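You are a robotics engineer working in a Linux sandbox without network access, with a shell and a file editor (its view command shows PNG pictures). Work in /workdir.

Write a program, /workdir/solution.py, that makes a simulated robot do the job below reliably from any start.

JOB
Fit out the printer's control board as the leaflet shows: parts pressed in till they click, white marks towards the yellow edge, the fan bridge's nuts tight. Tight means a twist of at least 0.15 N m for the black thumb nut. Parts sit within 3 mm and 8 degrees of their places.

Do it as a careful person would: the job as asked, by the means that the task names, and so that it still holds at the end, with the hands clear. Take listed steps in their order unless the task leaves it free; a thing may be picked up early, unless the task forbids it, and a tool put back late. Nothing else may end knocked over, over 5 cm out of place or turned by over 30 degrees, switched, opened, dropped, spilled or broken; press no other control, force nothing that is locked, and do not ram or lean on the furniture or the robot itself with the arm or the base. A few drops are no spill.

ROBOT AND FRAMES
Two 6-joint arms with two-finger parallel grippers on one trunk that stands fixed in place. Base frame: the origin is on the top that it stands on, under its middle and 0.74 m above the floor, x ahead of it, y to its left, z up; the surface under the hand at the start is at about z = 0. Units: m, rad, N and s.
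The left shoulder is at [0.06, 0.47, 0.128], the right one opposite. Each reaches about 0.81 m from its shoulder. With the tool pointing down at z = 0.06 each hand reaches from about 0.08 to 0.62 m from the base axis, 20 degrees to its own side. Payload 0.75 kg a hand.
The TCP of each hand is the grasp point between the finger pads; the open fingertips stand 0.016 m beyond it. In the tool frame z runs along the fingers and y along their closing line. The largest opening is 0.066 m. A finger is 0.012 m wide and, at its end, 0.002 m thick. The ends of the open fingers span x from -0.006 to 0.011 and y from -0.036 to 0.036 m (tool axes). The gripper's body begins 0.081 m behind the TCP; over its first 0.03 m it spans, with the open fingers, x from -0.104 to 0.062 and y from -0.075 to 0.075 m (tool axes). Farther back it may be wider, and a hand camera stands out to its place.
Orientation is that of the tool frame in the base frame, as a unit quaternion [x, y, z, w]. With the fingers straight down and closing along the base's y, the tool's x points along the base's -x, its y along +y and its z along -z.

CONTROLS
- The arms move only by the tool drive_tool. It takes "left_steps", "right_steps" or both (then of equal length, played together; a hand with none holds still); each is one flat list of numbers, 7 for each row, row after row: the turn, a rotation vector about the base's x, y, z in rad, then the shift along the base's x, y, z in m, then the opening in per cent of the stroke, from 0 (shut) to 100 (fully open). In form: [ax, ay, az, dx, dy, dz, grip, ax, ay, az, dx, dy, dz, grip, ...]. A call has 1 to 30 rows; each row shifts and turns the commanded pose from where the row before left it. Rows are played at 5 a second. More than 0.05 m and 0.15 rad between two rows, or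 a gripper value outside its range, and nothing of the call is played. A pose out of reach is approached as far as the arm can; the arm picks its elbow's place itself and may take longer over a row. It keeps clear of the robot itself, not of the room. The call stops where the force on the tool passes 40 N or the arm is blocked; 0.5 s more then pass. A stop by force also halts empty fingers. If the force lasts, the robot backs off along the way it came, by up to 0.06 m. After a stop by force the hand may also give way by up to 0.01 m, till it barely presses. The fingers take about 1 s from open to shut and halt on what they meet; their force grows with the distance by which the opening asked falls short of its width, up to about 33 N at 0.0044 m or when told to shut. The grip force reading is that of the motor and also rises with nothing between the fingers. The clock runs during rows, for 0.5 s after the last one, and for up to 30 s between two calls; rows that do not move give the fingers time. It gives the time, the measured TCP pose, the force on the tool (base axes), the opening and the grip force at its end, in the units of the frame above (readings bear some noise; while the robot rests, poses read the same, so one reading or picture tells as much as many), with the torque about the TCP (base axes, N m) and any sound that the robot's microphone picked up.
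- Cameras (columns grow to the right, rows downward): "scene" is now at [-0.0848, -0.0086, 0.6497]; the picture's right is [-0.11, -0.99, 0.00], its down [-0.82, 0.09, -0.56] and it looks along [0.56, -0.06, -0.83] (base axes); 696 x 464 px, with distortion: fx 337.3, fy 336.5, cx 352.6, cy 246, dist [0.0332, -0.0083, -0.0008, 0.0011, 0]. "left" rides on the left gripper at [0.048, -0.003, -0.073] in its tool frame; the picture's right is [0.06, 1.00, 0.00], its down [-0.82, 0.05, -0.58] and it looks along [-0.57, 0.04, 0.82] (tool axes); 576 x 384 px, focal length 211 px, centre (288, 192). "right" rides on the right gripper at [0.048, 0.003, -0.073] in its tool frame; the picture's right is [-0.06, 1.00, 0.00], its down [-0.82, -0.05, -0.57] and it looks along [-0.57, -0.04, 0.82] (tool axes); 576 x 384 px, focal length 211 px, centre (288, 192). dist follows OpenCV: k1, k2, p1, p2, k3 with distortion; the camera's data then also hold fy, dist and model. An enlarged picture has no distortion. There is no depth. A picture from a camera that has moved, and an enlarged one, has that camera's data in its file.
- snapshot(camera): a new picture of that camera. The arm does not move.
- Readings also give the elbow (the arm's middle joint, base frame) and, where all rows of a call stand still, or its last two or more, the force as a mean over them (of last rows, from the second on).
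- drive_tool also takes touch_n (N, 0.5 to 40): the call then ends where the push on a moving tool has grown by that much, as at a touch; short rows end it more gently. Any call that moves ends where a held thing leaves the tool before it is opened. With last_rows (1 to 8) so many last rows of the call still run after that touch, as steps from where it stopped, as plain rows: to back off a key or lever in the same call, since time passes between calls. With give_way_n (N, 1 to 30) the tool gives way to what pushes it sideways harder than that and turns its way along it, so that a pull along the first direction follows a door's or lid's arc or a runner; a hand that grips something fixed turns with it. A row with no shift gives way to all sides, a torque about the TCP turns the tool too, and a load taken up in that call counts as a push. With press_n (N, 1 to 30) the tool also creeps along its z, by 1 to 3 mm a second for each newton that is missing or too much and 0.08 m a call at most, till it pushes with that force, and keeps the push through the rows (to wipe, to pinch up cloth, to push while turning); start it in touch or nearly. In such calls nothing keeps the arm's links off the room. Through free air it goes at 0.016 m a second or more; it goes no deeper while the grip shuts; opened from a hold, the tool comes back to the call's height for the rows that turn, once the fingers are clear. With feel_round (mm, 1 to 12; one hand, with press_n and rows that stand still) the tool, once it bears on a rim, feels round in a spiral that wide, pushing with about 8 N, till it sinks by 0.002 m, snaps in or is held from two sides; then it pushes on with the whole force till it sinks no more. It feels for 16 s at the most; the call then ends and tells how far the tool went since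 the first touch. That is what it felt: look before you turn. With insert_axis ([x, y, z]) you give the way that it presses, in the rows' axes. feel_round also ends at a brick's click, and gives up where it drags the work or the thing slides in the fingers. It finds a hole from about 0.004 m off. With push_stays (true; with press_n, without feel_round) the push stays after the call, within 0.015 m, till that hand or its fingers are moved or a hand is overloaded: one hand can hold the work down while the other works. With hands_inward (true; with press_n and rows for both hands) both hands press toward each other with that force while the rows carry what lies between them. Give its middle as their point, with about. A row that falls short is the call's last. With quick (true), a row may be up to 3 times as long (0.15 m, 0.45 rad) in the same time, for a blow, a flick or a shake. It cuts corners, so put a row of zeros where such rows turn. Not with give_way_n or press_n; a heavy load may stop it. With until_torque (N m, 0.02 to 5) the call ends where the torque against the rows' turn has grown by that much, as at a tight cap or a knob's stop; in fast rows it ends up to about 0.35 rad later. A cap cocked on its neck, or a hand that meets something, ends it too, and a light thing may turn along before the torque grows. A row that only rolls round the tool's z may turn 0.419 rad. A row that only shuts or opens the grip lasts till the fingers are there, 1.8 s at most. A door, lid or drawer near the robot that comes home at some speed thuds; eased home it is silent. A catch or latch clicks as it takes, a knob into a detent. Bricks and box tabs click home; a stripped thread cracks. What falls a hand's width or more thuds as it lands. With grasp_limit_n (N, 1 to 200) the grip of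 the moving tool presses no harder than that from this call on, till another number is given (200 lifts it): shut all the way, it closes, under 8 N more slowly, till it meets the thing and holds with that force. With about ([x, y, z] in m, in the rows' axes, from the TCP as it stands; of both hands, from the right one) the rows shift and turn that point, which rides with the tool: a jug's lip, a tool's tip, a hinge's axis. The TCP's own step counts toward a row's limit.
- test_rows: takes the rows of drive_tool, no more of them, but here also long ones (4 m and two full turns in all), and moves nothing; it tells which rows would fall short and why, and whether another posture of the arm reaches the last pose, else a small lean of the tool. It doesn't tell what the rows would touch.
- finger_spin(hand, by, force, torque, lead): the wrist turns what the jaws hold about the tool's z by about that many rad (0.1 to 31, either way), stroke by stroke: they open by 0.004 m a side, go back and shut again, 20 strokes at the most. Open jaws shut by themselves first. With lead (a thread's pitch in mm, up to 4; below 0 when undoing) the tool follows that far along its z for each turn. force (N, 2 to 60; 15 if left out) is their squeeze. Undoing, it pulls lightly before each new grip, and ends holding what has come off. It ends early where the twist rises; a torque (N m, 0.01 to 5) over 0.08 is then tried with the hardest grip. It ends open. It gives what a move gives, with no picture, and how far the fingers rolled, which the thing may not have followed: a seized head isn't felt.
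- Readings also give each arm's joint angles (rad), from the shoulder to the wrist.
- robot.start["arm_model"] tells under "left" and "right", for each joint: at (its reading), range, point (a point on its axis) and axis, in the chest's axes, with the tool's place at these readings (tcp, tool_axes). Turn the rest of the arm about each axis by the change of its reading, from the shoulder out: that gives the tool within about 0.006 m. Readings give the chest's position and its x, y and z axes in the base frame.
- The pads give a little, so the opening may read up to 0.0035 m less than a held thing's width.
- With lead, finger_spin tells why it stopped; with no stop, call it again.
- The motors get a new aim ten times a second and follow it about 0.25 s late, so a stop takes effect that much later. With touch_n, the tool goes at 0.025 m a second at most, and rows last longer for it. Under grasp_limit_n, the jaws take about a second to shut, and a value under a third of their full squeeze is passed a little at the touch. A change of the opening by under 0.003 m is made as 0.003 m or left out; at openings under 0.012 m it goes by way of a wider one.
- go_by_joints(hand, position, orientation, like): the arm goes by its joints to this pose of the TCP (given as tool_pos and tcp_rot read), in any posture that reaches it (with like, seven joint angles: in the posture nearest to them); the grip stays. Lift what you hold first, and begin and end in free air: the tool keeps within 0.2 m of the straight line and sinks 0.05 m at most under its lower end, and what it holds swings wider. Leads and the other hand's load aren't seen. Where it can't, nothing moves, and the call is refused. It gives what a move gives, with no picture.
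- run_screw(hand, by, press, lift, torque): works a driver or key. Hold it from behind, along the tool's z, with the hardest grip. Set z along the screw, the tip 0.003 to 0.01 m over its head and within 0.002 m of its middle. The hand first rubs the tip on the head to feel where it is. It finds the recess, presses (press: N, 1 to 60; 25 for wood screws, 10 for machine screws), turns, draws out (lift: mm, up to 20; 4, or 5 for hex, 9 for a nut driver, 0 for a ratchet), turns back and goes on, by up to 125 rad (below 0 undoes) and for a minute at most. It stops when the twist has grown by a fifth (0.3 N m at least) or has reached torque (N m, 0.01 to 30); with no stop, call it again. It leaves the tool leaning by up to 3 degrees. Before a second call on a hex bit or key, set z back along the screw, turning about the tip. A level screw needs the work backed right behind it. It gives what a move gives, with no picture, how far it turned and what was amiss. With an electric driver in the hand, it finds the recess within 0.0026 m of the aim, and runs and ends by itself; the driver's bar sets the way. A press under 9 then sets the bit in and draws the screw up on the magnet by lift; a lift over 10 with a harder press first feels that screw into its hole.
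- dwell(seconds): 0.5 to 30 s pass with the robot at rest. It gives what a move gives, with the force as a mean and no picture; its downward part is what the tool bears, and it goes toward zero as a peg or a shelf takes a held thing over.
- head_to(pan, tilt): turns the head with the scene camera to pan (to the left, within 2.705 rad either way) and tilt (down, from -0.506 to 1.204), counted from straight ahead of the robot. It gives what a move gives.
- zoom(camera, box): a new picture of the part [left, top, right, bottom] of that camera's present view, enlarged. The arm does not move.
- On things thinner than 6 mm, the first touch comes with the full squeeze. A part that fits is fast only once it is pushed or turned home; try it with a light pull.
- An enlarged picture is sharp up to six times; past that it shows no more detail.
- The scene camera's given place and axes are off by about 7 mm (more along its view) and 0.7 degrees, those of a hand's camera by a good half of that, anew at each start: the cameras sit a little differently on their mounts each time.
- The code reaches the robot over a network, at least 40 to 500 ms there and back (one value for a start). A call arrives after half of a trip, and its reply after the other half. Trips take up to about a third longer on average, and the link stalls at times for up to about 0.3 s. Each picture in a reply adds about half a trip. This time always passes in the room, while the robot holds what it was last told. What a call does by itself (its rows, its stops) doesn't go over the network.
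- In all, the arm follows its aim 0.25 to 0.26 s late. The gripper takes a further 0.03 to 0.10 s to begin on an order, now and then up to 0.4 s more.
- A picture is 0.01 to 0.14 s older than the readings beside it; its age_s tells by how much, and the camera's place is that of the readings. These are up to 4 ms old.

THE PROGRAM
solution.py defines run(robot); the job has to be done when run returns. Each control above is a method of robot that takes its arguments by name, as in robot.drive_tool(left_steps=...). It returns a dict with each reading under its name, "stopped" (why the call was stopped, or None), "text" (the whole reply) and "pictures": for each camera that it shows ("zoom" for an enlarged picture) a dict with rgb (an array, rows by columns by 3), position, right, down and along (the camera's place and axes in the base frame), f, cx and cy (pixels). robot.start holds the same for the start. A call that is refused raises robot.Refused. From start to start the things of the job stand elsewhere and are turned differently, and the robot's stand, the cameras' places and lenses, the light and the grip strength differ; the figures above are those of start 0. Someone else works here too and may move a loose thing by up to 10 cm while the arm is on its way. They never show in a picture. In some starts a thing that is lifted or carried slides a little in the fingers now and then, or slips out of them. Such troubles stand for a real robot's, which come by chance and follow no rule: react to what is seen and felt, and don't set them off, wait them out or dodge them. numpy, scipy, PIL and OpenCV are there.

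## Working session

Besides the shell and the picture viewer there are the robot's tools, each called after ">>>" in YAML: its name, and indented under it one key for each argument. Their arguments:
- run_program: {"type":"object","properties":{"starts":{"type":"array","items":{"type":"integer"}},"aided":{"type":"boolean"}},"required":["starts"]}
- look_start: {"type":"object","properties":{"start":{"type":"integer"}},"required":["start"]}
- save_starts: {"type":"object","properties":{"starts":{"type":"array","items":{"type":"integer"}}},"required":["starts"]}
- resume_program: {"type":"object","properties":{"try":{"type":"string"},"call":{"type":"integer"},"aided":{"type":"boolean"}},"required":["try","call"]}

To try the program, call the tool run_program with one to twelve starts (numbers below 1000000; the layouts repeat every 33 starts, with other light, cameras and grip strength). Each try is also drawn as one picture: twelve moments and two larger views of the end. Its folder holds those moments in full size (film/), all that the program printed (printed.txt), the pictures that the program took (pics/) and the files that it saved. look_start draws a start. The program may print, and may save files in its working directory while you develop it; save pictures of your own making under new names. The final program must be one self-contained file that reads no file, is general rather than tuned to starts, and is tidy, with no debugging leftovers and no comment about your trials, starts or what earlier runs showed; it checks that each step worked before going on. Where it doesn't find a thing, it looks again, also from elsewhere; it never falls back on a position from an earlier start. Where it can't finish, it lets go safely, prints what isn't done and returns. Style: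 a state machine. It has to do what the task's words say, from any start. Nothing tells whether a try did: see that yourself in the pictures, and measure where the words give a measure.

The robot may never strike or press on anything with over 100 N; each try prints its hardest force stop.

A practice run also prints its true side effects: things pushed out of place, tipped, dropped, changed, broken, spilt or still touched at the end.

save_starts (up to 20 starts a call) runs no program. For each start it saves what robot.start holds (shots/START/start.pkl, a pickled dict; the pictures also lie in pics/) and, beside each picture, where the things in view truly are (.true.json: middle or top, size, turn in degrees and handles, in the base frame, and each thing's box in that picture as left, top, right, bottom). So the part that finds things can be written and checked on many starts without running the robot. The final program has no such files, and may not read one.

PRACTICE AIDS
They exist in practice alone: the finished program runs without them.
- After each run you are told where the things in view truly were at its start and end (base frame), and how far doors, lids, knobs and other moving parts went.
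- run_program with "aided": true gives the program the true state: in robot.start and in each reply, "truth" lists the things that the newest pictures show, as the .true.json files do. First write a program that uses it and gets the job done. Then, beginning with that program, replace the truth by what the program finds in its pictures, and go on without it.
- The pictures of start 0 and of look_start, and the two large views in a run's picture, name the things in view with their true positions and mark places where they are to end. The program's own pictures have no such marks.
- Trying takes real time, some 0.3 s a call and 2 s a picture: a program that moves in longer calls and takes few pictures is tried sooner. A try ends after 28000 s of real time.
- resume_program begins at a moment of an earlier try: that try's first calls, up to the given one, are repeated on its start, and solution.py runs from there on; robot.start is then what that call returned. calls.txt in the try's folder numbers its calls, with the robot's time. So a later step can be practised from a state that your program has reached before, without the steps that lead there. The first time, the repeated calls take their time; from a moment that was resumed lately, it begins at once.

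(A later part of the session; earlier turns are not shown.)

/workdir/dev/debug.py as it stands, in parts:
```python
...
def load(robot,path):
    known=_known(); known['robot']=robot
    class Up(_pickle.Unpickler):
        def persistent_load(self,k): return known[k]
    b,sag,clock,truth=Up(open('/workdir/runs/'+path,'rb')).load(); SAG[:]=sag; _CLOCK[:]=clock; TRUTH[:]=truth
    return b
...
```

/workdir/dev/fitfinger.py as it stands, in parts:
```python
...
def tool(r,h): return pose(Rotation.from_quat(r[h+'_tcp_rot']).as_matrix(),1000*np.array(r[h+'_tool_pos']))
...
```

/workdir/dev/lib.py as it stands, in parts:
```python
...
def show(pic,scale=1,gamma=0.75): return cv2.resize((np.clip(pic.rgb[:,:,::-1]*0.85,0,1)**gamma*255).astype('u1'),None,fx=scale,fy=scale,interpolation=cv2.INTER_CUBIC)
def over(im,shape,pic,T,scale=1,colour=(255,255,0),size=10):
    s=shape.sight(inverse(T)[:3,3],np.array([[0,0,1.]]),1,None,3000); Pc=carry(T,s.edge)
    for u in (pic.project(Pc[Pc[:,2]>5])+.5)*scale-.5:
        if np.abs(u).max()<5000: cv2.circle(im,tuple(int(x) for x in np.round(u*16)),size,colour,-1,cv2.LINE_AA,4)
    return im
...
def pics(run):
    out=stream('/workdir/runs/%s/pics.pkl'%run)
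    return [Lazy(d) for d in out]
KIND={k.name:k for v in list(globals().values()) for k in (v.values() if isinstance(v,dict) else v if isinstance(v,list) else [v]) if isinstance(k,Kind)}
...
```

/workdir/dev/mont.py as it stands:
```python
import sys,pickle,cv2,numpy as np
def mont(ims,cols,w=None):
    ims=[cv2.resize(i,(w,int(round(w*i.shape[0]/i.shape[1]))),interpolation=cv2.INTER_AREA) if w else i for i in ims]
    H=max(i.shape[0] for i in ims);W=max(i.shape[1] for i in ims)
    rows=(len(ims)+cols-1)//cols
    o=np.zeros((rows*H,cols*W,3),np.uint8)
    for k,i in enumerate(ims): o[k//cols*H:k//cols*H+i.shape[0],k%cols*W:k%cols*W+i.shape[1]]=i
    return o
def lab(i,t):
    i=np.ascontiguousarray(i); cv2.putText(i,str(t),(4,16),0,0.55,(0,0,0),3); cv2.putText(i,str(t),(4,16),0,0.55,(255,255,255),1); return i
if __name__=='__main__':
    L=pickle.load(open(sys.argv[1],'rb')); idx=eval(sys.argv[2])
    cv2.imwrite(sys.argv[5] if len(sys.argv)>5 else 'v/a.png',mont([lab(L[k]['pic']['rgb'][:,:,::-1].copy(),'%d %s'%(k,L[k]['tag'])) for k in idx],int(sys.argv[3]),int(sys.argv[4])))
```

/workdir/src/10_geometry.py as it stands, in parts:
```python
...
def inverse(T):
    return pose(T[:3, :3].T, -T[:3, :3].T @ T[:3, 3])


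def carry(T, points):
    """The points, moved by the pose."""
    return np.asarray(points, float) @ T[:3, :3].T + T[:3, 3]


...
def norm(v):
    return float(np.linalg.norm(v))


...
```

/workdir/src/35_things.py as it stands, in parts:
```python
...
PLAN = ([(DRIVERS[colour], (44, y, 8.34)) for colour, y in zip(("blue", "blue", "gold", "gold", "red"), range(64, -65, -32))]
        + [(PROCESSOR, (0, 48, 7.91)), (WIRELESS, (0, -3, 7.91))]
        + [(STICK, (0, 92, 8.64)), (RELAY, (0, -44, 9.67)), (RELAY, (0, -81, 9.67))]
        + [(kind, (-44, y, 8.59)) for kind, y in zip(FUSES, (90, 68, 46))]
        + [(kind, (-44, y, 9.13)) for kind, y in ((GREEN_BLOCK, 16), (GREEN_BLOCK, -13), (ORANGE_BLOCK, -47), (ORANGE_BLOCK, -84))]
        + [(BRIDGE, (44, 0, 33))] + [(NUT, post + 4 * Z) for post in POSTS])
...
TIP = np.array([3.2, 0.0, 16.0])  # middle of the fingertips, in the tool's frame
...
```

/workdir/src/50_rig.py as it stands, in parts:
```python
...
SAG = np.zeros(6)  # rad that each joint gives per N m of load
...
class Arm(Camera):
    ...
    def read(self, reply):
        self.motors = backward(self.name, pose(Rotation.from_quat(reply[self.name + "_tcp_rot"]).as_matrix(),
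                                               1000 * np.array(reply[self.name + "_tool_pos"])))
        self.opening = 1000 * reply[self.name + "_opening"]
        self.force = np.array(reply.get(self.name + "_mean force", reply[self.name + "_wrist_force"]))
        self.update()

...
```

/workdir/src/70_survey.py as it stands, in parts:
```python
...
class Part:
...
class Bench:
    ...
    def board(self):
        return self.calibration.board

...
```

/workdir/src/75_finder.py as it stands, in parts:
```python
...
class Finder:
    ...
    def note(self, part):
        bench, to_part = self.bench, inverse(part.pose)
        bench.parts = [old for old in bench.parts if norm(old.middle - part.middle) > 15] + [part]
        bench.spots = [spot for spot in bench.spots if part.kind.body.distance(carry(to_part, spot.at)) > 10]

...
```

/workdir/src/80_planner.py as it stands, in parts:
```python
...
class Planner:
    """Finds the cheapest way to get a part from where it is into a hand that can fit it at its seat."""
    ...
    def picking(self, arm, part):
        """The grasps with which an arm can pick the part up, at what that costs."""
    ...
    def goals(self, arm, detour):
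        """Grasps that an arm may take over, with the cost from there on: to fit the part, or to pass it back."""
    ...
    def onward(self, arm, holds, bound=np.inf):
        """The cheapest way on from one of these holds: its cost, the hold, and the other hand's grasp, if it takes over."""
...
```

```bash
cd /workdir && cat src/80_planner.py
```

```text
# ---------------------------------------------------------------------------------------------
# Planning grasps
# ---------------------------------------------------------------------------------------------

SPARE = 4.5       # how far each finger stands off a part before it closes
RELEASE = 2.5     # and how far it opens to let a fitted part go
HAND_OVER = 1.0   # the cost of passing a part on; all costs are in this measure
LUMP = Shape([block(20, 20, (-10, 12), "white")], 4)  # stands for a part that has not been recognised
FINGER_EDGES = np.array([(x0 + back * slope, y0 + back * flare, 16 - back) for back in (0, 1.5, 3, 5, 7, 10, 14, 20, 30, 45)
                         for x0, slope in ((-1.8, -0.36), (8.2, 0.21)) for y0, flare in ((0, 0.1), (1.6, 0.43))]
                        + [(x, y, 16) for x in (0.7, 3.2, 5.7) for y in (0, 1.6)], "f")
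PALM_BALLS = np.array([(*middle, radius) for link, middle, radius in ARM_BALLS if link == 6 and middle[2] < -60], "f")


@dataclass
class Grasps:
    """Poses of the tool in a part's frame, with the widths between the fingers and the costs."""
    tool: np.ndarray
    width: np.ndarray
    cost: np.ndarray

    def __getitem__(self, index):
        return Grasps(self.tool[index], self.width[index], self.cost[index])

    def __len__(self):
        return len(self.cost)

    def __add__(self, other):
        return Grasps(*(np.concatenate(pair) for pair in zip(vars(self).values(), vars(other).values())))

    def dearer(self, cost):
        """Those that stay possible at this further cost."""
        return Grasps(self.tool, self.width, self.cost + cost)[np.isfinite(cost)]

    def best(self, count):
        return self[np.argsort(self.cost)[:count]]


def seen_from(tools, points):
    """Points in the frames of an array of tools."""
    return (np.asarray(points, "f") - tools[..., None, :3, 3].astype("f")) @ tools[..., :3, :3].astype("f")


def finger_distance(points, width, spare):
    """How far points of the tool's frame lie, at least, from the room that the fingers sweep to take a thing."""
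    x, y, back = points[..., 0], np.abs(points[..., 1]) - (width[..., None] / 2).astype("f"), 16 - points[..., 2]
    wide = np.minimum(back, 62)
    sides = np.maximum((-1.8 - 0.36 * wide - x) * 0.94, (x - 8.2 - 0.21 * wide) * 0.98)
    return np.maximum(np.maximum(sides, np.maximum(-back, back - 85)), np.maximum(-y, (y - spare - 1.6 - 0.43 * wide) * 0.92))


def finger_points(points, width):
    """Points given for one shut finger, on both fingers at each of these widths."""
    moved = points + (width[:, None, None] / 2 * Y).astype("f")
    return np.concatenate([moved, moved * np.array([1, -1, 1], "f")], 1)


def placed(tools, points):
    """Points of each tool's frame in the frame that the tools are given in."""
    return points @ np.swapaxes(tools[..., :3, :3], -1, -2).astype("f") + tools[..., None, :3, 3].astype("f")


@functools.lru_cache(None)
def grasps_of(kind):
    """All ways to pinch a kind of part, the dearer the less of the pads they put on it."""
    pad = np.array([(x, 0, z) for x in np.linspace(-1, 7.4, 7) for z in np.linspace(10.4, 15.6, 7)])
    tools, widths, costs = [], [], []
    for grip, angle, sense in itertools.product(kind.grips, np.arange(24) * 15 * DEG, (-1, 1)):
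        low, high, closing = np.array(grip.low, float), np.array(grip.high, float), np.eye(3)[grip.axis]
        R = frame(spin(grip.axis, angle) @ np.roll(closing, 1), sense * closing)
        wide, _, deep = np.abs(R.T) @ (high - low) / 2
        for bite, side in itertools.product((3, 4.2, 6, 8.5, 12), np.arange(-4, 5) * 3.2):
            if abs(side) < wide + 2:
                T = pose(R, (low + high) / 2 + R @ ((side, 0, bite - deep) - TIP))
                inside = np.minimum(carry(T, pad) - low, high - carry(T, pad)).min(1)
                share = np.mean(np.clip(inside / 1.5, 0, 1))
                if share > 0.16:
                    tools.append(T)
                    widths.append((high - low) @ closing)
                    costs.append(grip.cost + 3 * max(0, 0.5 - share) + 0.2 * (1 - share) + 0.1 * abs(np.sin(2 * angle)))
    grasps = Grasps(np.array(tools), np.array(widths), np.array(costs))
    own = seen_from(grasps.tool, kind.body.points)
    proud = np.abs(own[..., 1]) > grasps.width[:, None] / 2 + 0.3
    free = np.where(proud, finger_distance(own, grasps.width, SPARE), 9).min(1)
    grasps = grasps.dearer(np.where(free > 0.8, 0.3 * np.clip(2 - free, 0, 2), np.inf))
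    turns = np.array(kind.symmetry[:max(1, len(kind.symmetry) // 2)])
    return Grasps((turns[:, None] @ grasps.tool).reshape(-1, 4, 4), np.tile(grasps.width, len(turns)), np.tile(grasps.cost, len(turns)))


def hand_clearance(tools, widths, spare, things):
    """Free room between the hand, in each of these poses, and some things."""
    tips = placed(tools, TIP[None].astype("f"))[:, 0]
    middle = tips.mean(0)
    corners = finger_points(np.array([(x, y, z) for x, z in ((-1.8, 16), (8.2, 16)) for y in (0, spare + 1.6)]
                                     + [(x, spare + 18.8, -24) for x in (-16.2, 16.7)], "f"), widths)
    corners, palm = placed(tools, corners), placed(tools, PALM.corners[None].astype("f"))
    free, edges = np.full(len(tools), 20.0), [np.zeros((0, 3))]
    for shape, place in things:
        distance = shape.distance(carry(inverse(place), middle))
        if distance < 80:
            free = np.minimum(free, shape.distance(carry(inverse(place), corners)).min(1))
        if distance < 200 and carry(place, shape.hull)[:, 2].max() > middle[2] + 10:
            free = np.minimum(free, shape.distance(carry(inverse(place), palm)).min(1) - 6)
        if distance < 200:
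            edges.append(carry(place, shape.points))
    edges = np.vstack(edges)
    away, above = np.linalg.norm(edges[:, :2] - middle[:2], axis=1), edges[:, 2] - tips[:, 2].min()
    close, high = edges[(above > -8) & (away < 45 + 1.5 * above) & (away < 110)], edges[(above > 25) & (away < 200)][::3]
    for k in range(0, len(tools), 200):
        some = slice(k, k + 200)
        if len(close):
            free[some] = np.minimum(free[some], finger_distance(seen_from(tools[some], close), widths[some], spare).min(1))
        if len(high):
            free[some] = np.minimum(free[some], PALM.distance(seen_from(tools[some], high)).min(1) - 6)
    return free


def sharing_cost(first, second):
    """For each pair of grasps, the cost of two hands holding the part like that at once."""
    cost = np.full((len(first), len(second)), np.inf)
    a, b = np.nonzero(first.tool[:, :3, 2] @ second.tool[:, :3, 2].T < np.cos(68 * DEG))
    palms = [placed(grasps.tool, PALM_BALLS[None, :, :3]) for grasps in (first, second)]
    edges = [placed(grasps.tool, finger_points(FINGER_EDGES, grasps.width)) for grasps in (first, second)]
    for k in range(0, len(a), 3000):
        i, j = a[k:k + 3000], b[k:k + 3000]
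        free = finger_distance(seen_from(second.tool[j], edges[0][i]), second.width[j], SPARE).min(1)
        i, j, free = i[free > 0.7], j[free > 0.7], free[free > 0.7]
        free = np.minimum(free, finger_distance(seen_from(first.tool[i], edges[1][j]), first.width[i], SPARE).min(1))
        apart = np.linalg.norm(palms[0][i, :, None] - palms[1][j, None], axis=-1) - PALM_BALLS[:, 3] - PALM_BALLS[:, 3:]
        free = np.minimum(free, apart.min((1, 2)) / 4)
        opposed = np.maximum(0, -(first.tool[i, :3, 2] * second.tool[j, :3, 2]).sum(1) - 0.5)
        cost[i, j] = np.where(free > 0.7, 0.5 * np.clip(2.7 - free, 0, 2) + opposed, np.inf)
    return cost


def strain(postures):
    """The cost of working in these postures: near the joints' limits, stretched, or with a straight wrist."""
    cost = 4 * np.maximum(0, 0.2 - leeway(postures)) + 2 * np.maximum(0, 0.85 - postures[..., 2]) + 3 * np.maximum(0, 0.7 - postures[..., 4])
    return np.where((leeway(postures) > 0.02) & (postures[..., 2] > 0.45), cost, np.inf)


def lean(tools):
    return np.arccos(np.clip(-tools[..., 2, 2], -1, 1))


class Planner:
    """Finds the cheapest way to get a part from where it is into a hand that can fit it at its seat."""

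    def __init__(self, bench, kind, seat):
        self.bench, self.room, self.kind, self.seat = bench, bench.room, kind, shift(seat)
        self.whim = 0.0  # after a failure, costs are shaken by this much to give another plan a chance
        self.targets = {}

    def reach_cost(self, arm, tools):
        postures = backward(arm.name, tools)
        cost = np.maximum(strain(postures), strain(backward(arm.name, tools @ shift(-20 * Z))))
        fine = np.isfinite(cost)
        cost[fine] += np.where(self.room.clearance(arm, postures[fine], True, LINKS) > 5, 0, np.inf)
        return cost + RANDOM.uniform(0, self.whim, len(cost))

    def fitting(self, arm, grasps):
        """The grasps with which an arm can fit the part, at what that costs."""
        bench, kind = self.bench, self.kind
        grasps = grasps[lean(grasps.tool) < 33 * DEG]
        pad = grasps.tool @ (*(0 * Z if kind is NUT else TIP - 3 * Z), 1)
        grasps = grasps.dearer(0.5 * (lean(grasps.tool) / ((6 if kind is NUT else 14) * DEG)) ** 2
                               + 0.1 * np.linalg.norm(pad[:, :2], axis=1) + self.reach_cost(arm, bench.board @ self.seat @ grasps.tool))
        if len(grasps) == 0:
            return grasps
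        things = [(BOARD_BODY, bench.board)] + bench.mounted()
        begun, home = (hand_clearance(bench.board @ self.seat @ shift(lift * Z) @ grasps.tool, grasps.width, RELEASE, things)
                       for lift in (max(2.0, kind.stem - 3), -1.0))
        return grasps.dearer(np.where(begun > 0.8, 0.25 * np.clip(3 - begun, 0, 3) + 0.15 * np.clip(1 - home, 0, 3), np.inf))

    def picking(self, arm, part):
        """The grasps with which an arm can pick the part up, at what that costs."""
        bench, grasps = self.bench, grasps_of(self.kind)
        grasps = grasps[lean(part.pose @ grasps.tool) < 50 * DEG]
        tools = part.pose @ grasps.tool
        start = carry(inverse(bench.board), part.middle)
        blind = BOARD_BODY.cast(start, (inverse(bench.board) @ tools @ arm.mount)[:, :3, 3] - start)[0] < 1
        grasps = grasps.dearer(0.6 * (lean(tools) / (45 * DEG)) ** 2 + 1.5 * blind + self.reach_cost(arm, tools)).best(900)
        if len(grasps) == 0:
            return grasps
        floors, corners = [(TABLE, np.eye(4)), (MAT, bench.board)], carry(part.pose, self.kind.shape.hull)
        afloat = min(shape.distance(carry(inverse(place), corners)).min() for shape, place in floors)
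        rise = shift(np.clip(afloat, -5, 3) * Z)
        things = [(HOLDERS, rise @ bench.board), (BOARD_BODY, bench.board), (LEAFLET, bench.leaflet), (MAST, np.eye(4)), (BASES, np.eye(4))]
        things += bench.mounted() + [(other.kind.body, other.pose) for other in bench.parts if other is not part]
        things += [(LUMP, shift(spot.at)) for spot in bench.spots if spot.area > 120 and norm(spot.at - part.middle) > 25]
        tools = part.pose @ grasps.tool
        floor = hand_clearance(tools, grasps.width, SPARE, [(shape, rise @ place) for shape, place in floors])
        free = hand_clearance(tools, grasps.width, SPARE, things)
        return grasps.dearer(np.where((floor > 0) & (free > -2), 0.2 * np.clip(1.5 - floor, 0, 2) + 0.3 * np.clip(3 - free, 0, 5)
                                      + 2 * (free < 0), np.inf))

    def goals(self, arm, detour):
        """Grasps that an arm may take over, with the cost from there on: to fit the part, or to pass it back."""
        if (arm, detour) not in self.targets:
            grasps = grasps_of(self.kind)
            if detour:
                ends, between = self.goals(self.bench.rig.other(arm), False).best(30), grasps.dearer(RANDOM.uniform(0, 0.25, len(grasps))).best(300)
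                onward = (sharing_cost(between, ends) + ends.cost).min(1, initial=np.inf)
                self.targets[arm, detour] = between.dearer(HAND_OVER + onward).best(150)
            else:
                self.targets[arm, detour] = self.fitting(arm, grasps).best(80)
        return self.targets[arm, detour]

    def onward(self, arm, holds, bound=np.inf):
        """The cheapest way on from one of these holds: its cost, the hold, and the other hand's grasp, if it takes over."""
        turned = Grasps(*(np.concatenate(values) for values in zip(*((S @ holds.tool, holds.width, holds.cost) for S in self.kind.symmetry))))
        direct = self.fitting(arm, turned).best(1)
        best = (bound, None, None)
        if len(direct) and direct.cost[0] < bound:
            k = np.abs(turned.tool - direct.tool[0]).sum((1, 2)).argmin()
            best = (direct.cost[0], holds[k % len(holds)], None)
        holds = holds.best(150)
        for detour in (False, True):
            if best[0] > holds.cost.min() + (1 + detour) * HAND_OVER:
                goals = self.goals(self.bench.rig.other(arm), detour)
                cost = holds.cost[:, None] + HAND_OVER + sharing_cost(holds, goals) + goals.cost
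                if cost.size and cost.min() < best[0]:
                    i, j = np.unravel_index(cost.argmin(), cost.shape)
                    best = (cost[i, j], holds[i], goals[j])
        return best

    def first_grasp(self, part):
        """The arm that picks the part up, and its grasp."""
        best, choice = np.inf, None
        for arm in sorted(self.bench.rig.arms, key=lambda arm: norm(SHOULDERS[arm.name] - part.middle)):
            holds = self.picking(arm, part)
            if len(holds):
                cost, hold, _ = self.onward(arm, holds, best)
                if hold is not None:
                    best, choice = cost, (arm, hold)
        if choice is None:
            raise Trouble(f"there is no way to take the {self.kind.name}")
        return choice

    def hold(self, part):
        return Grasps(inverse(part.place)[None], np.array([part.holder.opening + 1.2]), np.zeros(1))

    def next_grasp(self, part):
        """The grasp with which the other hand should take a held part over; None if it can be fitted as it is held."""
        _, hold, grasp = self.onward(part.holder, self.hold(part))
        if hold is None:
            raise Trouble(f"the {self.kind.name} cannot be fitted as it is held")
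        return grasp

    def best_seat(self, part):
        """The held part's pose in the board's frame when it is fitted, whichever way round suits the arm."""
        hold = self.hold(part)
        options = [(self.fitting(part.holder, Grasps(S @ hold.tool, hold.width, hold.cost)), S) for S in self.kind.symmetry]
        return self.seat @ min(options, key=lambda option: option[0].cost.min(initial=np.inf))[1]

    def meeting(self, part, grasp):
        """The giver's posture for a hand-over: low, beside the board, and easy for both arms."""
        giver, count = part.holder, 6000
        taker, hold = self.bench.rig.other(giver), inverse(part.place)
        poses = np.tile(np.eye(4), (count, 1, 1))
        poses[:, :3, :3] = Rotation.from_quat(RANDOM.normal(size=(count, 4))).as_matrix()
        poses[:, :3, 3] = RANDOM.uniform((140, -140, 80), (300, 140, 220), (count, 3))
        poses = poses[(lean(poses @ hold) < 105 * DEG) & (lean(poses @ grasp.tool) < 105 * DEG)]
        cost = poses[:, 2, 3] / 150 + np.clip(carry(inverse(self.bench.board), poses[:, :3, 3])[:, 0] + 110, 0, 50) / 50
        for arm, tool in ((giver, hold), (taker, grasp.tool)):
            for back in (0, 55):
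                postures = backward(arm.name, poses @ tool @ shift(-back * Z))
                cost += strain(postures) / 2 + 0.1 * np.maximum(0, np.abs(postures[:, 3]) - 1)
                fine = np.isfinite(cost)
                poses, postures, cost = poses[fine], postures[fine], cost[fine]
                cost += np.where(self.room.clearance(arm, postures, True) > 8, 0, np.inf)
        theirs, radii = arm_balls(taker, backward(taker.name, poses @ grasp.tool), grasp.width)
        postures = backward(giver.name, poses @ hold)
        own, own_radii = arm_balls(giver, postures, giver.opening)
        apart = np.linalg.norm(own[:, :, None] - theirs[:, None], axis=-1) - own_radii[:, None] - radii
        cost += np.where(np.minimum(apart[:, LINKS].min((1, 2)), apart[:, :, LINKS].min((1, 2))) > 15, 0, np.inf)
        if not np.isfinite(cost).any():
            raise Trouble("the hands cannot meet")
        return postures[cost.argmin()]
```

```bash
cd /workdir && cat src/90_job.py dev/debug.py dev/x6.py dev/lib.py
```

```text
# ---------------------------------------------------------------------------------------------
# The job
# ---------------------------------------------------------------------------------------------

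class Job:
    """The state machine. Each state is a method that does one step, checks it, and returns the next state."""
    MOST_FAILURES = 10  # for one part

    def __init__(self, robot):
        self.bench = Bench(robot)
        self.rig, self.room, self.finder = self.bench.rig, self.bench.room, Finder(self.bench)
        self.todo = list(PLAN)
        self.part = self.planner = self.grasp = self.seat = self.last_seen = None
        self.failures, self.passes, self.clicks = 0, 0, 0

    def run(self, state):
        while state is not None:
            try:
                state = state()
            except Trouble as trouble:
                print(f"{state.__name__}: {trouble}")
                self.failures += 1
                state = self.recover if self.failures < self.MOST_FAILURES else self.give_up if state != self.give_up else None

    # ----- getting ready

    def prepare(self):
        bench = self.bench
        for arm in self.rig.arms:
            self.rig.follow(arm, arm.line(forward(arm.name, arm.home), 35), 1)
        bench.find_board()
        for arm in self.rig.arms:
            bench.calibrate(arm)
        self.finder.survey()
        return self.locate_bridge

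    def locate_bridge(self):
        """The bridge lies among the small parts, so the hands have to know where."""
        self.finder.find(BRIDGE)
        return self.begin_part

    def begin_part(self):
        if not self.todo:
            return self.finish
        self.planner = Planner(self.bench, *self.todo[0])
        self.part = self.last_seen = None
        self.failures = 0
        return self.find

    # ----- getting a part into the right hand, the right way round

    def find(self):
        self.part, self.passes = self.finder.find(self.planner.kind, self.last_seen), 0
        return self.pick

    def lose(self, why):
        """Forgets the part, but not where it was."""
        part, self.part = self.part, None
        self.last_seen = np.r_[part.middle[:2], BOARD_HEIGHT + 10 if self.over_board(part.middle) else 10]
        self.bench.parts.remove(part)
        if part.holder is not None:
            part.holder.load = None
        raise Trouble(f"the {part.kind.name} {why}")

    def over_board(self, point):
        return (np.abs(carry(inverse(self.bench.board), point)[:2]) < (70, 109)).all()

    def take(self, arm, grasp, back):
        """Closes a hand on the part, after a look from `back` mm short of it. Returns the part's pose in the hand."""
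        rig, part = self.rig, self.part
        goal = part.pose @ grasp.tool
        arm.grip = min(FULL_OPENING, grasp.width + 2 * SPARE)
        away = -goal[:3, 2]
        self.room.approach(arm, goal @ shift(-back * Z), *([30 * Z + 15 * away] * (part.holder is None)), 35 * away)
        seen = self.bench.watch(arm, part, 0.04, 3.0)
        if seen is None:
            rig.withdraw(arm, 40 * away)
            if part.holder is not None:
                raise Trouble(f"the other hand does not see the {part.kind.name}")
            self.lose("is not where it was")
        hold = inverse(part.pose) @ goal
        moved = gap(part.pose, seen, part.kind.shape.middle)
        if part.holder is None:
            part.place = seen
            if norm(moved[3:]) > 10 or norm(moved[:3]) > 15 * DEG:
                rig.withdraw(arm, 40 * away)
                raise Trouble(f"the {part.kind.name} has moved")
        rig.settle(arm, seen @ hold @ shift(-(back - 2) * Z), 1.2, 3.0, 2)
        rig.move(arm, seen @ hold, 5)
        rig.settle(arm, seen @ hold, 0.9, 0.8, 3)
        held = inverse(hold) @ shift(0 * Z)
        error = gap(seen @ hold, arm.tool, TIP)[3:] @ arm.tool[:3, :3]
        rig.set_grip(arm, 0)
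        if not -4.5 < arm.opening - grasp.width < 2.5 or arm.opening < 1:
            rig.set_grip(arm, grasp.width + 2 * SPARE + 3)
            rig.withdraw(arm, 45 * away)
            if part.holder is not None:
                raise Trouble(f"the other hand missed the {part.kind.name}")
            self.lose("was missed")
        return shift(-error * (1, 0, 1)) @ held

    def pick(self):
        part = self.part
        arm, grasp = self.planner.first_grasp(part)
        self.bench.make_way(arm)
        part.place, part.holder, arm.load = self.take(arm, grasp, 17), arm, part
        self.rig.withdraw(arm, 40 * Z, 8)
        return self.inspect

    def inspect(self):
        """Sees how the part sits in the hand, and decides how to go on."""
        self.measure_hold(0.07, 1.5)
        self.grasp = self.planner.next_grasp(self.part)
        if self.grasp is None:
            return self.insert
        if self.passes >= 5:
            raise Trouble(f"the {self.part.kind.name} does not come to sit well")
        return self.hand_over

    def measure_hold(self, angle, distance, picture=None):
        part, arm = self.part, self.part.holder
        if arm.opening < 1:
            self.lose("has slipped out")
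        seen = self.bench.watch(arm, part, angle, distance, picture)
        if seen is None:
            seen = self.bench.watch(arm, part, 0.2, 4.0)
        if seen is None and part.kind is not BRIDGE:
            picture = arm.close_up(around(carry(arm.tool, TIP), part.kind.shape.radius + 15))
            near, _ = patch_near(picture, part.kind.colour, carry(inverse(arm.mount), TIP), 30)
            fit = locate(picture, part.kind, near, self.bench.covers(arm, part))
            seen, part.sure = arm.pose @ fit.pose if fit.good else None, 0.0
        if seen is None:
            raise Trouble(f"the {part.kind.name} is not to be made out in the hand")
        part.place = inverse(arm.tool) @ seen

    def hand_over(self):
        part, grasp, giver = self.part, self.grasp, self.part.holder
        taker = self.rig.other(giver)
        self.passes += 1
        self.bench.make_way(giver)
        self.room.travel(giver, self.planner.meeting(part, grasp))
        held = self.take(taker, grasp, 20)
        self.rig.set_grip(giver, giver.opening + 1.2 + 2 * SPARE)
        part.place, part.holder, giver.load, taker.load = held, taker, None, part
        self.rig.withdraw(giver, -60 * giver.tool[:3, 2], 8)
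        return self.inspect

    # ----- fitting it

    def sight(self):
        """Sees the held part and its socket in one picture. Returns the seat's pose in the base frame."""
        bench, part, arm = self.bench, self.part, self.part.holder
        pivot = self.seat[:3, 3]
        picture = arm.close_up(np.vstack([around(carry(bench.board, pivot), 32), carry(part.pose, part.kind.shape.hull)]))
        self.measure_hold(0.03, 0.7, picture)
        spread = 1.5 * bench.calibration.spread(arm, pivot) + doubt(0.004, 1.0)
        fit = Matcher(picture, BOARD, None, bench.covers(arm)).track(inverse(arm.pose) @ bench.board, spread, pivot, 3, 0.5)
        if fit.edges < 0.35:
            raise Trouble("the socket is not to be made out")
        return arm.pose @ fit.pose @ self.seat

    def offset(self, socket):
        """The held part's turn from its seat, and where the end of its stem is from the socket's mouth."""
        end = (0, 0, -self.part.kind.stem)
        T = inverse(socket) @ self.part.pose
        return turn_vector(T[:3, :3]), carry(T, end)

    def insert(self):
        rig, part, arm = self.rig, self.part, self.part.holder
        stem, self.seat = part.kind.stem, self.planner.best_seat(part)

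        def hover(socket, height):
            return socket @ shift((stem + height) * Z) @ inverse(part.place)

        self.bench.make_way(arm)
        self.room.approach(arm, hover(self.bench.board @ self.seat, 7), 45 * Z, 25 * Z)
        self.clicks = rig.clicks
        for _ in range(6):
            socket = self.sight()
            end, down = carry(part.place, (0, 0, -stem)), -socket[:3, 2]
            rig.settle(arm, hover(socket, 2.5), 0.55, 1.5, 6, end)
            rig.move(arm, hover(socket, -1.5), 2)
            rig.push(arm, carry(arm.tool, end), [4 * down] * 3)
            socket = self.sight()
            turned, at = self.offset(socket)
            if at[2] < -1.2 or norm(at[:2]) + 10 * abs(turned[2]) < 1.1:
                for force in (10, 16, 22):
                    stopped = rig.push(arm, carry(arm.tool, end), [force * down] * 4)["stopped"]
                    if stopped or rig.clicks > self.clicks or self.offset(socket)[1][2] > -1.0 and force > 10:
                        break
                if rig.clicks > self.clicks or self.offset(socket)[1][2] < -2.5:
                    return self.release
            rig.relax(arm)
            rig.move(arm, hover(socket, 4), 3)
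        raise Trouble(f"the {part.kind.name} does not go in")

    def release(self):
        rig, part, arm = self.rig, self.part, self.part.holder
        rig.relax(arm)
        rig.set_grip(arm, arm.opening + 1.2 + 2 * RELEASE)
        part.place, part.holder, arm.load, self.arm = part.pose, None, None, arm
        rig.withdraw(arm, -22 * arm.tool[:3, 2], 5)
        return self.check

    def check(self):
        """Looks whether the part sits home; it is pressed on till it has clicked."""
        bench, rig, part, arm = self.bench, self.rig, self.part, self.arm
        pivot = self.seat[:3, 3]
        picture = arm.close_up(np.vstack([around(carry(bench.board, pivot), 32), carry(part.pose, part.kind.shape.hull)]))
        seen = bench.watch(arm, part, 0.04, 1.5, picture)
        if seen is None:
            rig.withdraw(arm, 40 * Z)
            self.lose("is not in its socket")
        part.place = seen
        hidden = bench.covers(arm) + in_view(arm, [(part.kind.body, seen)])
        spread = 1.5 * bench.calibration.spread(arm, pivot) + doubt(0.004, 1.0)
        fit = Matcher(picture, BOARD, None, hidden).track(inverse(arm.pose) @ bench.board, spread, pivot, 3, 0.5)
        self.error = error = gap(np.eye(4), inverse(arm.pose @ fit.pose @ self.seat) @ seen)
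        if norm(error[3:5]) > 2.5 or norm(error[:3]) > 14 * DEG:
            rig.withdraw(arm, 40 * Z)
            raise Trouble(f"the {part.kind.name} sits askew")
        if rig.clicks > self.clicks:
            rig.withdraw(arm, 30 * Z)
            bench.parts.remove(part)
            bench.fitted.append((part.kind, self.seat))
            self.todo.pop(0)
            return self.begin_part
        return self.press

    def press(self):
        """Presses the part home with the shut fingertips."""
        rig, part, arm = self.rig, self.part, self.arm
        top, down = carry(part.pose, part.kind.top), -self.bench.board[:3, 2]
        rig.set_grip(arm, 0)
        over = shift(top - carry(arm.tool, TIP)) @ arm.tool
        rig.move(arm, shift(4 * Z) @ over, 6)
        rig.settle(arm, shift(3 * Z) @ over, 0.8, 1.5, 3)
        rig.move(arm, shift(-1 * Z) @ over, 2)
        for force in (10, 17, 24, 30):
            if rig.push(arm, carry(arm.tool, TIP), [force * down] * 4)["stopped"] or rig.clicks > self.clicks:
                break
        rig.relax(arm)
        rig.withdraw(arm, 20 * Z, 6)
        rig.set_grip(arm, 30)
        if rig.clicks == self.clicks:
            raise Trouble(f"the {part.kind.name} does not click")
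        return self.check

    # ----- when things go wrong

    def recover(self):
        if self.bench.leaflet is None:
            return self.prepare
        if self.planner is None:
            return self.locate_bridge
        self.planner.whim, self.planner.targets = 0.15 * self.failures, {}
        for arm in self.rig.arms:
            self.rig.relax(arm)
        part = self.part
        if part is None:
            return self.find
        if part.holder is None:
            return self.pick
        taker = self.rig.other(part.holder)
        if norm(taker.tool[:3, 3] - part.middle) < 80:
            self.rig.set_grip(taker, max(taker.grip, taker.opening + 2 * SPARE))
            self.rig.withdraw(taker, -50 * taker.tool[:3, 2])
        elif self.over_board(part.middle):
            self.rig.withdraw(part.holder, 25 * Z)
        return self.inspect

    def give_up(self):
        print("Not done:", ", ".join(kind.name for kind, _ in self.todo))
        return None

    def finish(self):
        for arm in self.rig.arms:
            self.bench.park(arm)
        return None


def run(robot):
    job = Job(robot)
    job.run(job.prepare)
# development aids, appended to the program
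import pickle as _pickle, time as _time, sys as _sys
_sys.path.insert(0,'/workdir/dev')
np.set_printoptions(precision=2,suppress=True,linewidth=170)
_LOG=open('log.txt','w',buffering=1); _CLOCK=[0.0,0]
_VERBOSE=[False]; _LAST=[]; _PIC=[]
def say(*a): print('[%4.0f #%d]'%tuple(_CLOCK),*a,file=_LOG)
def _wrap(cls,name,after=None,before=None):
    f=getattr(cls,name)
    def g(self,*a,**k):
        if before: before(self,*a,**k)
        r=f(self,*a,**k)
        if after: after(r,self,*a,**k)
        return r
    setattr(cls,name,g)
def _called(r,self,control,**k):
    _CLOCK[0]=r['clock']; _CLOCK[1]+=1
    if 'truth' in r: TRUTH[:]=r['truth']
    extra=[l for l in r['text'].split('\n') if not l.startswith(('clock','left_','right_','chest','head pan','left joints','right joints','truth'))]
    if r['stopped'] or extra: say('   reply',control,r['stopped'],' | '.join(extra)[:400])
    _pickle.dump(dict(n=_CLOCK[1],control=control,args=k,clock=r['clock'],stopped=r['stopped'],arms={a.name:dict(motors=a.motors,joints=a.joints,aim=a.aim,tool=a.tool,force=a.force,torque=np.array(r[a.name+'_torque']),opening=a.opening) for a in self.arms}),_CALLS); _CALLS.flush()
TRUTH=[]; _CALLS=open('calls.pkl','wb')
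_wrap(Rig,'call',_called)
def _developed(P,self,shot):
    _CLOCK[1]+=1; P.number=_CLOCK[1]; P.white=self.white; P.cam=self.name; _PIC[:]=[P]
_wrap(Camera,'develop',_developed)
def _name(shape):
    for k,v in globals().items():
        for o in (v.values() if isinstance(v,dict) else v if isinstance(v,list) else [v]):
            if o is shape: return k
            if isinstance(o,Kind) and o.shape is shape: return o.name
    return 'other'
def _tracked(fit,self,T,spread,pivot=None,*a,**k):
    P=self.picture; pv=self.shape.middle if pivot is None else pivot; g=twice(T).T@gap(T,fit.pose,pv); sd=np.sqrt(np.diag(fit.covariance))
    if _VERBOSE[0]: say('   track',getattr(P,'cam',''),getattr(P,'number',''),_name(self.shape),'e %.2f c %.2f seen %.0f'%(fit.edges,fit.colour,fit.seen),'moved',g[:3]/DEG,g[3:],'sd',sd[:3]/DEG,sd[3:])
    _LAST[:]=[fit,self]
_wrap(Matcher,'track',_tracked)
# state saving for resumed runs
def _known():
    out={}
    for k,v in globals().items():
        for n,o in (v.items() if isinstance(v,dict) else enumerate(v) if isinstance(v,list) else [(None,v)]):
            if k.startswith('_'): continue
            if isinstance(o,(Kind,Shape)): out[(k,n)]=o
            if isinstance(o,Kind):
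                for j,g in enumerate(o.grips): out[(k,n,j)]=g
    for k,v in globals().items():
        if isinstance(v,type) and v.__module__==Shape.__module__ : out[('class',k)]=v
    return out
def save(b,tag):
    known={id(o):k for k,o in _known().items()}; rb=(b.bench if hasattr(b,'bench') else b).rig.robot; known[id(rb)]='robot'
    class Pk(_pickle.Pickler):
        def persistent_id(self,o): return known.get(id(o))
        def reducer_override(self,o):
            if isinstance(o,Picture): return (type(o),(o.rgb[:1,:1],o.focal,o.centre,o.camera),{'size':o.size})
            if isinstance(o,Planner): return (type(o),(o.bench,o.kind,o.seat[:3,3]))
            return NotImplemented
    with open('state_%s.pkl'%tag,'wb') as f: Pk(f).dump((b,SAG,list(_CLOCK),list(TRUTH)))
    say('saved',tag)
def load(robot,path):
    known=_known(); known['robot']=robot
    class Up(_pickle.Unpickler):
        def persistent_load(self,k): return known[k]
    b,sag,clock,truth=Up(open('/workdir/runs/'+path,'rb')).load(); SAG[:]=sag; _CLOCK[:]=clock; TRUTH[:]=truth
    return b
_PICS=open('pics.pkl','wb')
def keep(P,tag,**k): _pickle.dump(dict(tag=tag,n=P.number,cam=P.cam,white=P.white,focal=P.focal,centre=P.centre,camera=P.camera,jpg=cv2.imencode('.jpg',np.clip(P.rgb*P.white+0.5,0,255).astype('u1'),[1,97,cv2.IMWRITE_JPEG_SAMPLING_FACTOR,cv2.IMWRITE_JPEG_SAMPLING_FACTOR_444])[1],**k),_PICS); _PICS.flush()
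def report(b):
    c=b.calibration; sd=np.sqrt(np.diag(c.covariance)); u=np.r_[[1/DEG]*3,1,1,1]
    say('board',c.board[:3,3],turn_vector(c.board[:3,:3])/DEG,'sd',sd[c.slots['board']]*u)
    for a in b.rig.arms: say(a.name,a.offsets/DEG,'sd',sd[c.slots[a.name+' joints']]/DEG,'mount',a.mount[:3,3],'sd',sd[c.slots[a.name]]*u,a.white)

def _hid(h): return [(s.solids,p) for s,p in h]
def _watch(f):
    def g(self,camera,part,angle,distance,picture=None):
        before=part.pose; sure=part.sure; fits=[]; tr=Matcher.track
        def t(m,*a,**k): r=tr(m,*a,**k); fits.append(r); return r
        Matcher.track=t
        try: r=f(self,camera,part,angle,distance,picture)
        finally: Matcher.track=tr
        fit=fits[0] if r is None else min(fits,key=lambda q:np.abs(camera.pose@q.pose-r).sum()); P=picture or _PIC[0]
        d=gap(np.eye(4),inverse(part.pose)@camera.pose@fit.pose,part.kind.shape.middle)
        say('  watch',camera.name,part.kind.name,'OK' if r is not None else 'BAD','e %.2f c %.2f seen %.0f sure %.0f'%(fit.edges,fit.colour,fit.seen,part.sure),'FLIP'*(angle_between(before,part.pose)>1),'moved',d[:3]/DEG,d[3:])
        keep(P,'watch' if r is not None else 'BAD',T=fit.pose,kind=part.kind.name,prior=inverse(camera.pose)@before,doubt=(angle,distance),hidden=_hid(self.covers(camera,part)))
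        return r
    return g
Bench.watch=_watch(Bench.watch)
def _locate(f):
    def g(picture,kind,near,hidden):
        fit=f(picture,kind,near,hidden); T=picture.camera@fit.pose
        say('  locate',kind.name,'e %.2f c %.2f seen %.0f score %.0f'%(fit.edges,fit.colour,fit.seen,fit.score),carry(T,kind.shape.middle),'tilt %.0f'%(np.arccos(T[2,2])/DEG))
        keep(picture,'locate' if fit.good else 'no',T=fit.pose,kind=kind.name,near=near,hidden=_hid(hidden)); return fit
    return g
locate=_locate(locate)
def _state(name):
    f=getattr(Job,name)
    def g(self):
        if name=='begin_part': save(self,str(len(PLAN)-len(self.todo)))
        say('STATE',name,self.todo[0][0].name if self.todo else '','cpu %.0f'%_time.process_time())
        try: return f(self)
        except Trouble as t: say('TROUBLE',t); raise
    g.__name__=name; setattr(Job,name,g)
for _n in 'prepare locate_bridge begin_part find pick inspect hand_over insert release check press recover give_up finish lay_bridge start_nut tighten put_down'.split():
    if hasattr(Job,_n): _state(_n)
_wrap(Finder,'examine',before=lambda s,spot:say(' examine',spot))
_wrap(Finder,'examine_bridge',lambda r,s,spot:(say(' bridge',spot,'e %.2f c %.2f'%(_LAST[0].edges,_LAST[0].colour),[p.middle for p in s.bench.parts if p.kind is BRIDGE]),keep(_PIC[0],'bridge',T=inverse(_PIC[0].camera)@s.bench.parts[-1].pose if s.bench.parts else _LAST[0].pose,kind=BRIDGE.name)))
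_wrap(Finder,'look_around',lambda r,s,t:(say(' look around',t),keep(_PIC[0],'around')))
_wrap(Finder,'survey',lambda r,s:say(' survey',' '.join('%s(%.0f,%.0f):%.0f'%(q.colour,*q.at[:2],q.area) for q in s.bench.spots)))
def _g(g): return 'None' if g is None else 'z %s y %s tip %s w %.1f c %.2f'%(g.tool[:3,2],g.tool[:3,1],carry(g.tool,TIP),g.width,g.cost)
_wrap(Planner,'first_grasp',lambda r,s,part:say(' first grasp',r[0].name,_g(r[1]),'lean %.0f'%(lean(part.pose@r[1].tool)/DEG)))
_wrap(Planner,'next_grasp',lambda r,s,part:say(' next grasp',_g(r),'| held',_g(s.hold(part)[0])))
_wrap(Planner,'meeting',lambda r,s,part,g:say(' meeting',forward(part.holder.name,r)[:3,3],r))
_wrap(Rig,'set_grip',lambda r,s,arm,o,**k:say('  grip',arm.name,'%.1f -> %.1f'%(o,arm.opening)))
_wrap(Rig,'settle',lambda r,s,arm,goal,across=0,along=0,tries=0,point=TIP:say('  settled',r,twice(goal).T@gap(goal,arm.tool,point)*np.r_[[1/DEG]*3,1,1,1]))
_SOCKET=[]
def _sighted(S,s):
    _SOCKET[:]=[S,s]; t,a=s.offset(S); fit=_LAST[0]; d=gap(s.bench.board@s.seat,S)
    say('  sight e %.2f seen %.0f'%(fit.edges,fit.seen),'board off',d[:3]/DEG,d[3:],'=> turn',t/DEG,'end',a); keep(_LAST[1].picture,'board',T=fit.pose,kind='board',hidden=_hid(_LAST[1].hidden))
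_wrap(Job,'sight',_sighted)
def _pushed(r,s,arm,point,forces,sways=None):
    e=''
    if _SOCKET and _SOCKET[1].part is not None and _SOCKET[1].part.holder is arm: t,a=_SOCKET[1].offset(_SOCKET[0]); e='turn %s end %s'%(t/DEG,a)
    say('  push %.0f'%norm(forces[-1]),'F',arm.force,e or carry(arm.tool,TIP),'open %.1f'%arm.opening)
_wrap(Rig,'push',_pushed)
_wrap(Job,'check',lambda r,s:say('  sits',s.error[:3]/DEG,s.error[3:]))
Job.check.__name__='check'
def run(robot):
    job=Job(robot); job.MOST_FAILURES=3
    s=int(os.getcwd().split('start')[-1])
    job.todo=[PLAN[k] for k in {0:(0,5),1:(2,10),2:(8,13),3:(7,15)}[s%4]]
    job.run(job.prepare)
import sys,pickle,time,glob,json; sys.path.insert(0,'/workdir/dev')
for _f in sorted(glob.glob('/workdir/src/*.py')): exec(compile(open(_f).read(),_f,'exec'))
from mont import mont,lab
np.set_printoptions(precision=2,suppress=True,linewidth=160)
def show(pic,scale=1,gamma=0.75): return cv2.resize((np.clip(pic.rgb[:,:,::-1]*0.85,0,1)**gamma*255).astype('u1'),None,fx=scale,fy=scale,interpolation=cv2.INTER_CUBIC)
def over(im,shape,pic,T,scale=1,colour=(255,255,0),size=10):
    s=shape.sight(inverse(T)[:3,3],np.array([[0,0,1.]]),1,None,3000); Pc=carry(T,s.edge)
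    for u in (pic.project(Pc[Pc[:,2]>5])+.5)*scale-.5:
        if np.abs(u).max()<5000: cv2.circle(im,tuple(int(x) for x in np.round(u*16)),size,colour,-1,cv2.LINE_AA,4)
    return im
def draw(shape,pic,T,scale=1): return over(show(pic,scale),shape,pic,T,scale)
def tool_of(r,h): return pose(Rotation.from_quat(r[h+'_tcp_rot']).as_matrix(),1000*np.array(r[h+'_tool_pos']))
def stream(path):
    out=[]
    with open(path,'rb') as f:
        while True:
            try: out.append(pickle.load(f))
            except EOFError: return out
class Lazy(dict):
    def __missing__(self,k):
        if k!='P': raise KeyError(k)
        return Picture((self['rgb'] if 'rgb' in self else cv2.imdecode(self['jpg'],1)).astype('f')/np.asarray(self['white'],'f'),self['focal'],self['centre'],self['camera'])
def pics(run):
    out=stream('/workdir/runs/%s/pics.pkl'%run)
    return [Lazy(d) for d in out]
KIND={k.name:k for v in list(globals().values()) for k in (v.values() if isinstance(v,dict) else v if isinstance(v,list) else [v]) if isinstance(k,Kind)}
def sheet(run,sel=None,cols=4,w=440,out='v/a.png'):
    L=pics(run); ims=[]
    for k,d in enumerate(L):
        if sel is not None and not (sel(d) if callable(sel) else d['n'] in sel): continue
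        im=show(d['P'])
        if 'T' in d: over(im,BOARD if d['kind']=='board' else KIND[d['kind']].shape,d['P'],d['T'])
        ims.append(lab(im,'#%d %s'%(d['n'],d['tag'])))
    cv2.imwrite('/workdir/'+out,mont(ims,cols,w)); print(len(L),'pictures')
```

```bash
cd /workdir; grep -v "reply" runs/026_start4/log.txt | tail -40
```

```text
[   0 #0] STATE prepare blue driver cpu 1
[  51 #21]   grip left 60.0 -> 60.1
[  53 #23]   grip left 22.0 -> 22.0
[  88 #39]   grip right 60.0 -> 60.1
[  90 #41]   grip right 22.0 -> 22.0
[  90 #50]  survey black(195,-334):144 gold(340,-597):62 black(195,-389):153 black(194,-257):168 blue(222,-341):274 gold(205,-304):263 green(100,-258):420 green(284,-142):376 teal(260,-362):459 gold(188,200):35 gold(205,328):29 black(204,214):443 black(188,334):772 black(640,-755):117 black(370,-685):107 black(312,-373):92 gold(352,-384):427 green(357,-426):465 orange(348,-382):651 black(312,-317):94 black(456,-297):650 gold(294,-228):393 orange(292,-226):566 red(355,-334):286 black(284,11):1726 black(407,16):231 black(369,58):201 black(337,93):362 black(296,131):112 black(422,205):1770 black(329,200):130 blue(352,97):200 blue(369,239):472 gold(600,199):551 gold(485,237):462 green(395,-27):248 green(374,-16):47 green(376,16):60 green(395,36):95 green(287,52):284 green(374,55):45 orange(586,198):70 orange(608,208):57 purple(340,203):369 red(305,144):314 black(416,268):1443 black(472,285):203 black(628,668):372 blue(486,291):623 blue(632,516):1158 orange(655,446):798 teal(594,604):288 teal(542,646):187 teal(617,646):27 teal(652,650):69 teal(532,671):68 teal(586,672):33 teal(533,693):77 teal(645,701):808 teal(553,708):387 teal(621,756):218
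[  90 #50] STATE locate_bridge blue driver cpu 6
[  98 #52]  bridge Spot(colour='black', at=array([415.99, 268.04,  10.  ]), area=1443.0) e 0.75 c 0.97 [array([412.23, 234.87,  12.27])]
[  98 #52] saved 18
[  98 #52] STATE begin_part blue driver cpu 6
[  98 #52] STATE find blue driver cpu 6
[  98 #52]  examine Spot(colour='blue', at=array([ 221.73, -341.16,   10.  ]), area=274.0)
[ 106 #55]   locate blue driver e 0.39 c 0.82 seen 136 score 185 [ 223.34 -336.55   -2.03] tilt 32
[ 106 #55]   locate processor e 0.42 c 0.64 seen 194 score 135 [ 219.09 -337.17    7.88] tilt 103
[ 106 #55]   locate blue fuse e 0.84 c 0.98 seen 106 score 389 [ 218.05 -338.35   14.45] tilt 92
[ 106 #55]  examine Spot(colour='blue', at=array([352.23,  96.78,  10.  ]), area=200.0)
[ 114 #58]   locate blue driver e 0.72 c 0.64 seen 368 score 536 [338.14  96.86  14.57] tilt 100
[ 114 #58]   locate processor e 0.40 c 0.57 seen 146 score -5 [344.22  94.62  13.74] tilt 90
[ 114 #58]   locate blue fuse e 0.48 c 0.98 seen 102 score 113 [341.8  94.1   4.3] tilt 98
[ 114 #58] STATE pick blue driver cpu 9
[ 114 #58] TROUBLE there is no way to take the blue driver
[ 114 #58] STATE recover blue driver cpu 9
[ 118 #60] STATE pick blue driver cpu 9
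[ 118 #60] TROUBLE there is no way to take the blue driver
[ 118 #60] STATE recover blue driver cpu 9
[ 121 #62] STATE pick blue driver cpu 9
[ 121 #62] TROUBLE there is no way to take the blue driver
[ 121 #62] STATE give_up blue driver cpu 9
```

```bash
cd /workdir && cat >> dev/lib.py <<'EOF'
def state(path):
    known={}
    for k,v in list(globals().items()):
        if k.startswith('_'): continue
        for n,o in (v.items() if isinstance(v,dict) else enumerate(v) if isinstance(v,list) else [(None,v)]):
            if isinstance(o,(Kind,Shape)): known[(k,n)]=o
            if isinstance(o,Kind):
                for j,g in enumerate(o.grips): known[(k,n,j)]=g
        if isinstance(v,type): known[('class',k)]=v
    known['robot']=None
    class Up(pickle.Unpickler):
        def persistent_load(self,k): return known[k]
    b,sag,clock,truth=Up(open('/workdir/runs/'+path,'rb')).load(); SAG[:]=sag
    return b
EOF
cat > /tmp/t1.py <<'EOF'
exec(open('/workdir/dev/lib.py').read())
job=state('026_start4/state_18.pkl'); b=job.bench
d=[d for d in pics('026_start4') if d['n']==58 and d['kind']=='blue driver'][0]
part=Part(KIND['blue driver'],d['camera']@d['T']); job.finder.note(part)
print(b.board[:3,3], carry(inverse(b.board),part.middle)); print(part.pose)
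pl=Planner(b,*PLAN[0])
for arm in b.rig.arms:
    g=pl.picking(arm,part); print(arm.name,len(g), np.sort(g.cost)[:5])
    if len(g):
        for k in np.argsort(g.cost)[:5]: print('  ',g.tool[k,:3,2],g.tool[k,:3,1],carry(g.tool[k],TIP),g.width[k],g.cost[k])
        r=pl.onward(arm,g); print(r[0])
    print(len(pl.goals(arm,False)),len(pl.goals(arm,True)))
print([(s.colour,s.at,s.area) for s in b.spots if norm(s.at-part.middle)<80])
im=show(d['P'],2); over(im,part.kind.shape,d['P'],d['T'],2); cv2.imwrite('v/a.png',im)
EOF
python3 /tmp/t1.py
```

```text
[340.4  -48.31  61.03] [ -1.67 145.42 -45.71]
[[  0.35  -0.16   0.92 333.13]
 [ -0.94  -0.06   0.34  94.99]
 [ -0.    -0.99  -0.17  15.5 ]
 [  0.     0.     0.     1.  ]]
left 15 [1.13 1.42 1.57 1.59 1.95]
   [ 0.    0.87 -0.5 ] [-1.  0.  0.] [ 2.8   1.98 14.5 ] 13.9 1.1315338879768386
   [ 0.    0.87 -0.5 ] [-1.  0.  0.] [ 2.8  -1.78 12.98] 13.9 1.4243335261311354
   [ 0.    0.87 -0.5 ] [-1.  0.  0.] [ 2.8   0.38 11.73] 13.9 1.5742091082365293
   [ 0.    0.87 -0.5 ] [-1.  0.  0.] [ 2.8  -0.18 15.75] 13.9 1.5874280109435979
   [ 0.    0.87 -0.5 ] [-1.  0.  0.] [ 2.8  -3.38 10.21] 13.9 1.9538855045809465
inf
80 10
right 0 []
80 4
[('black', array([369.27,  57.93,  71.  ]), 201.0), ('black', array([296.41, 131.12,  10.  ]), 112.0), ('green', array([373.91,  55.1 ,  71.  ]), 45.0), ('red', array([305.46, 144.  ,  10.  ]), 314.0)]
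```

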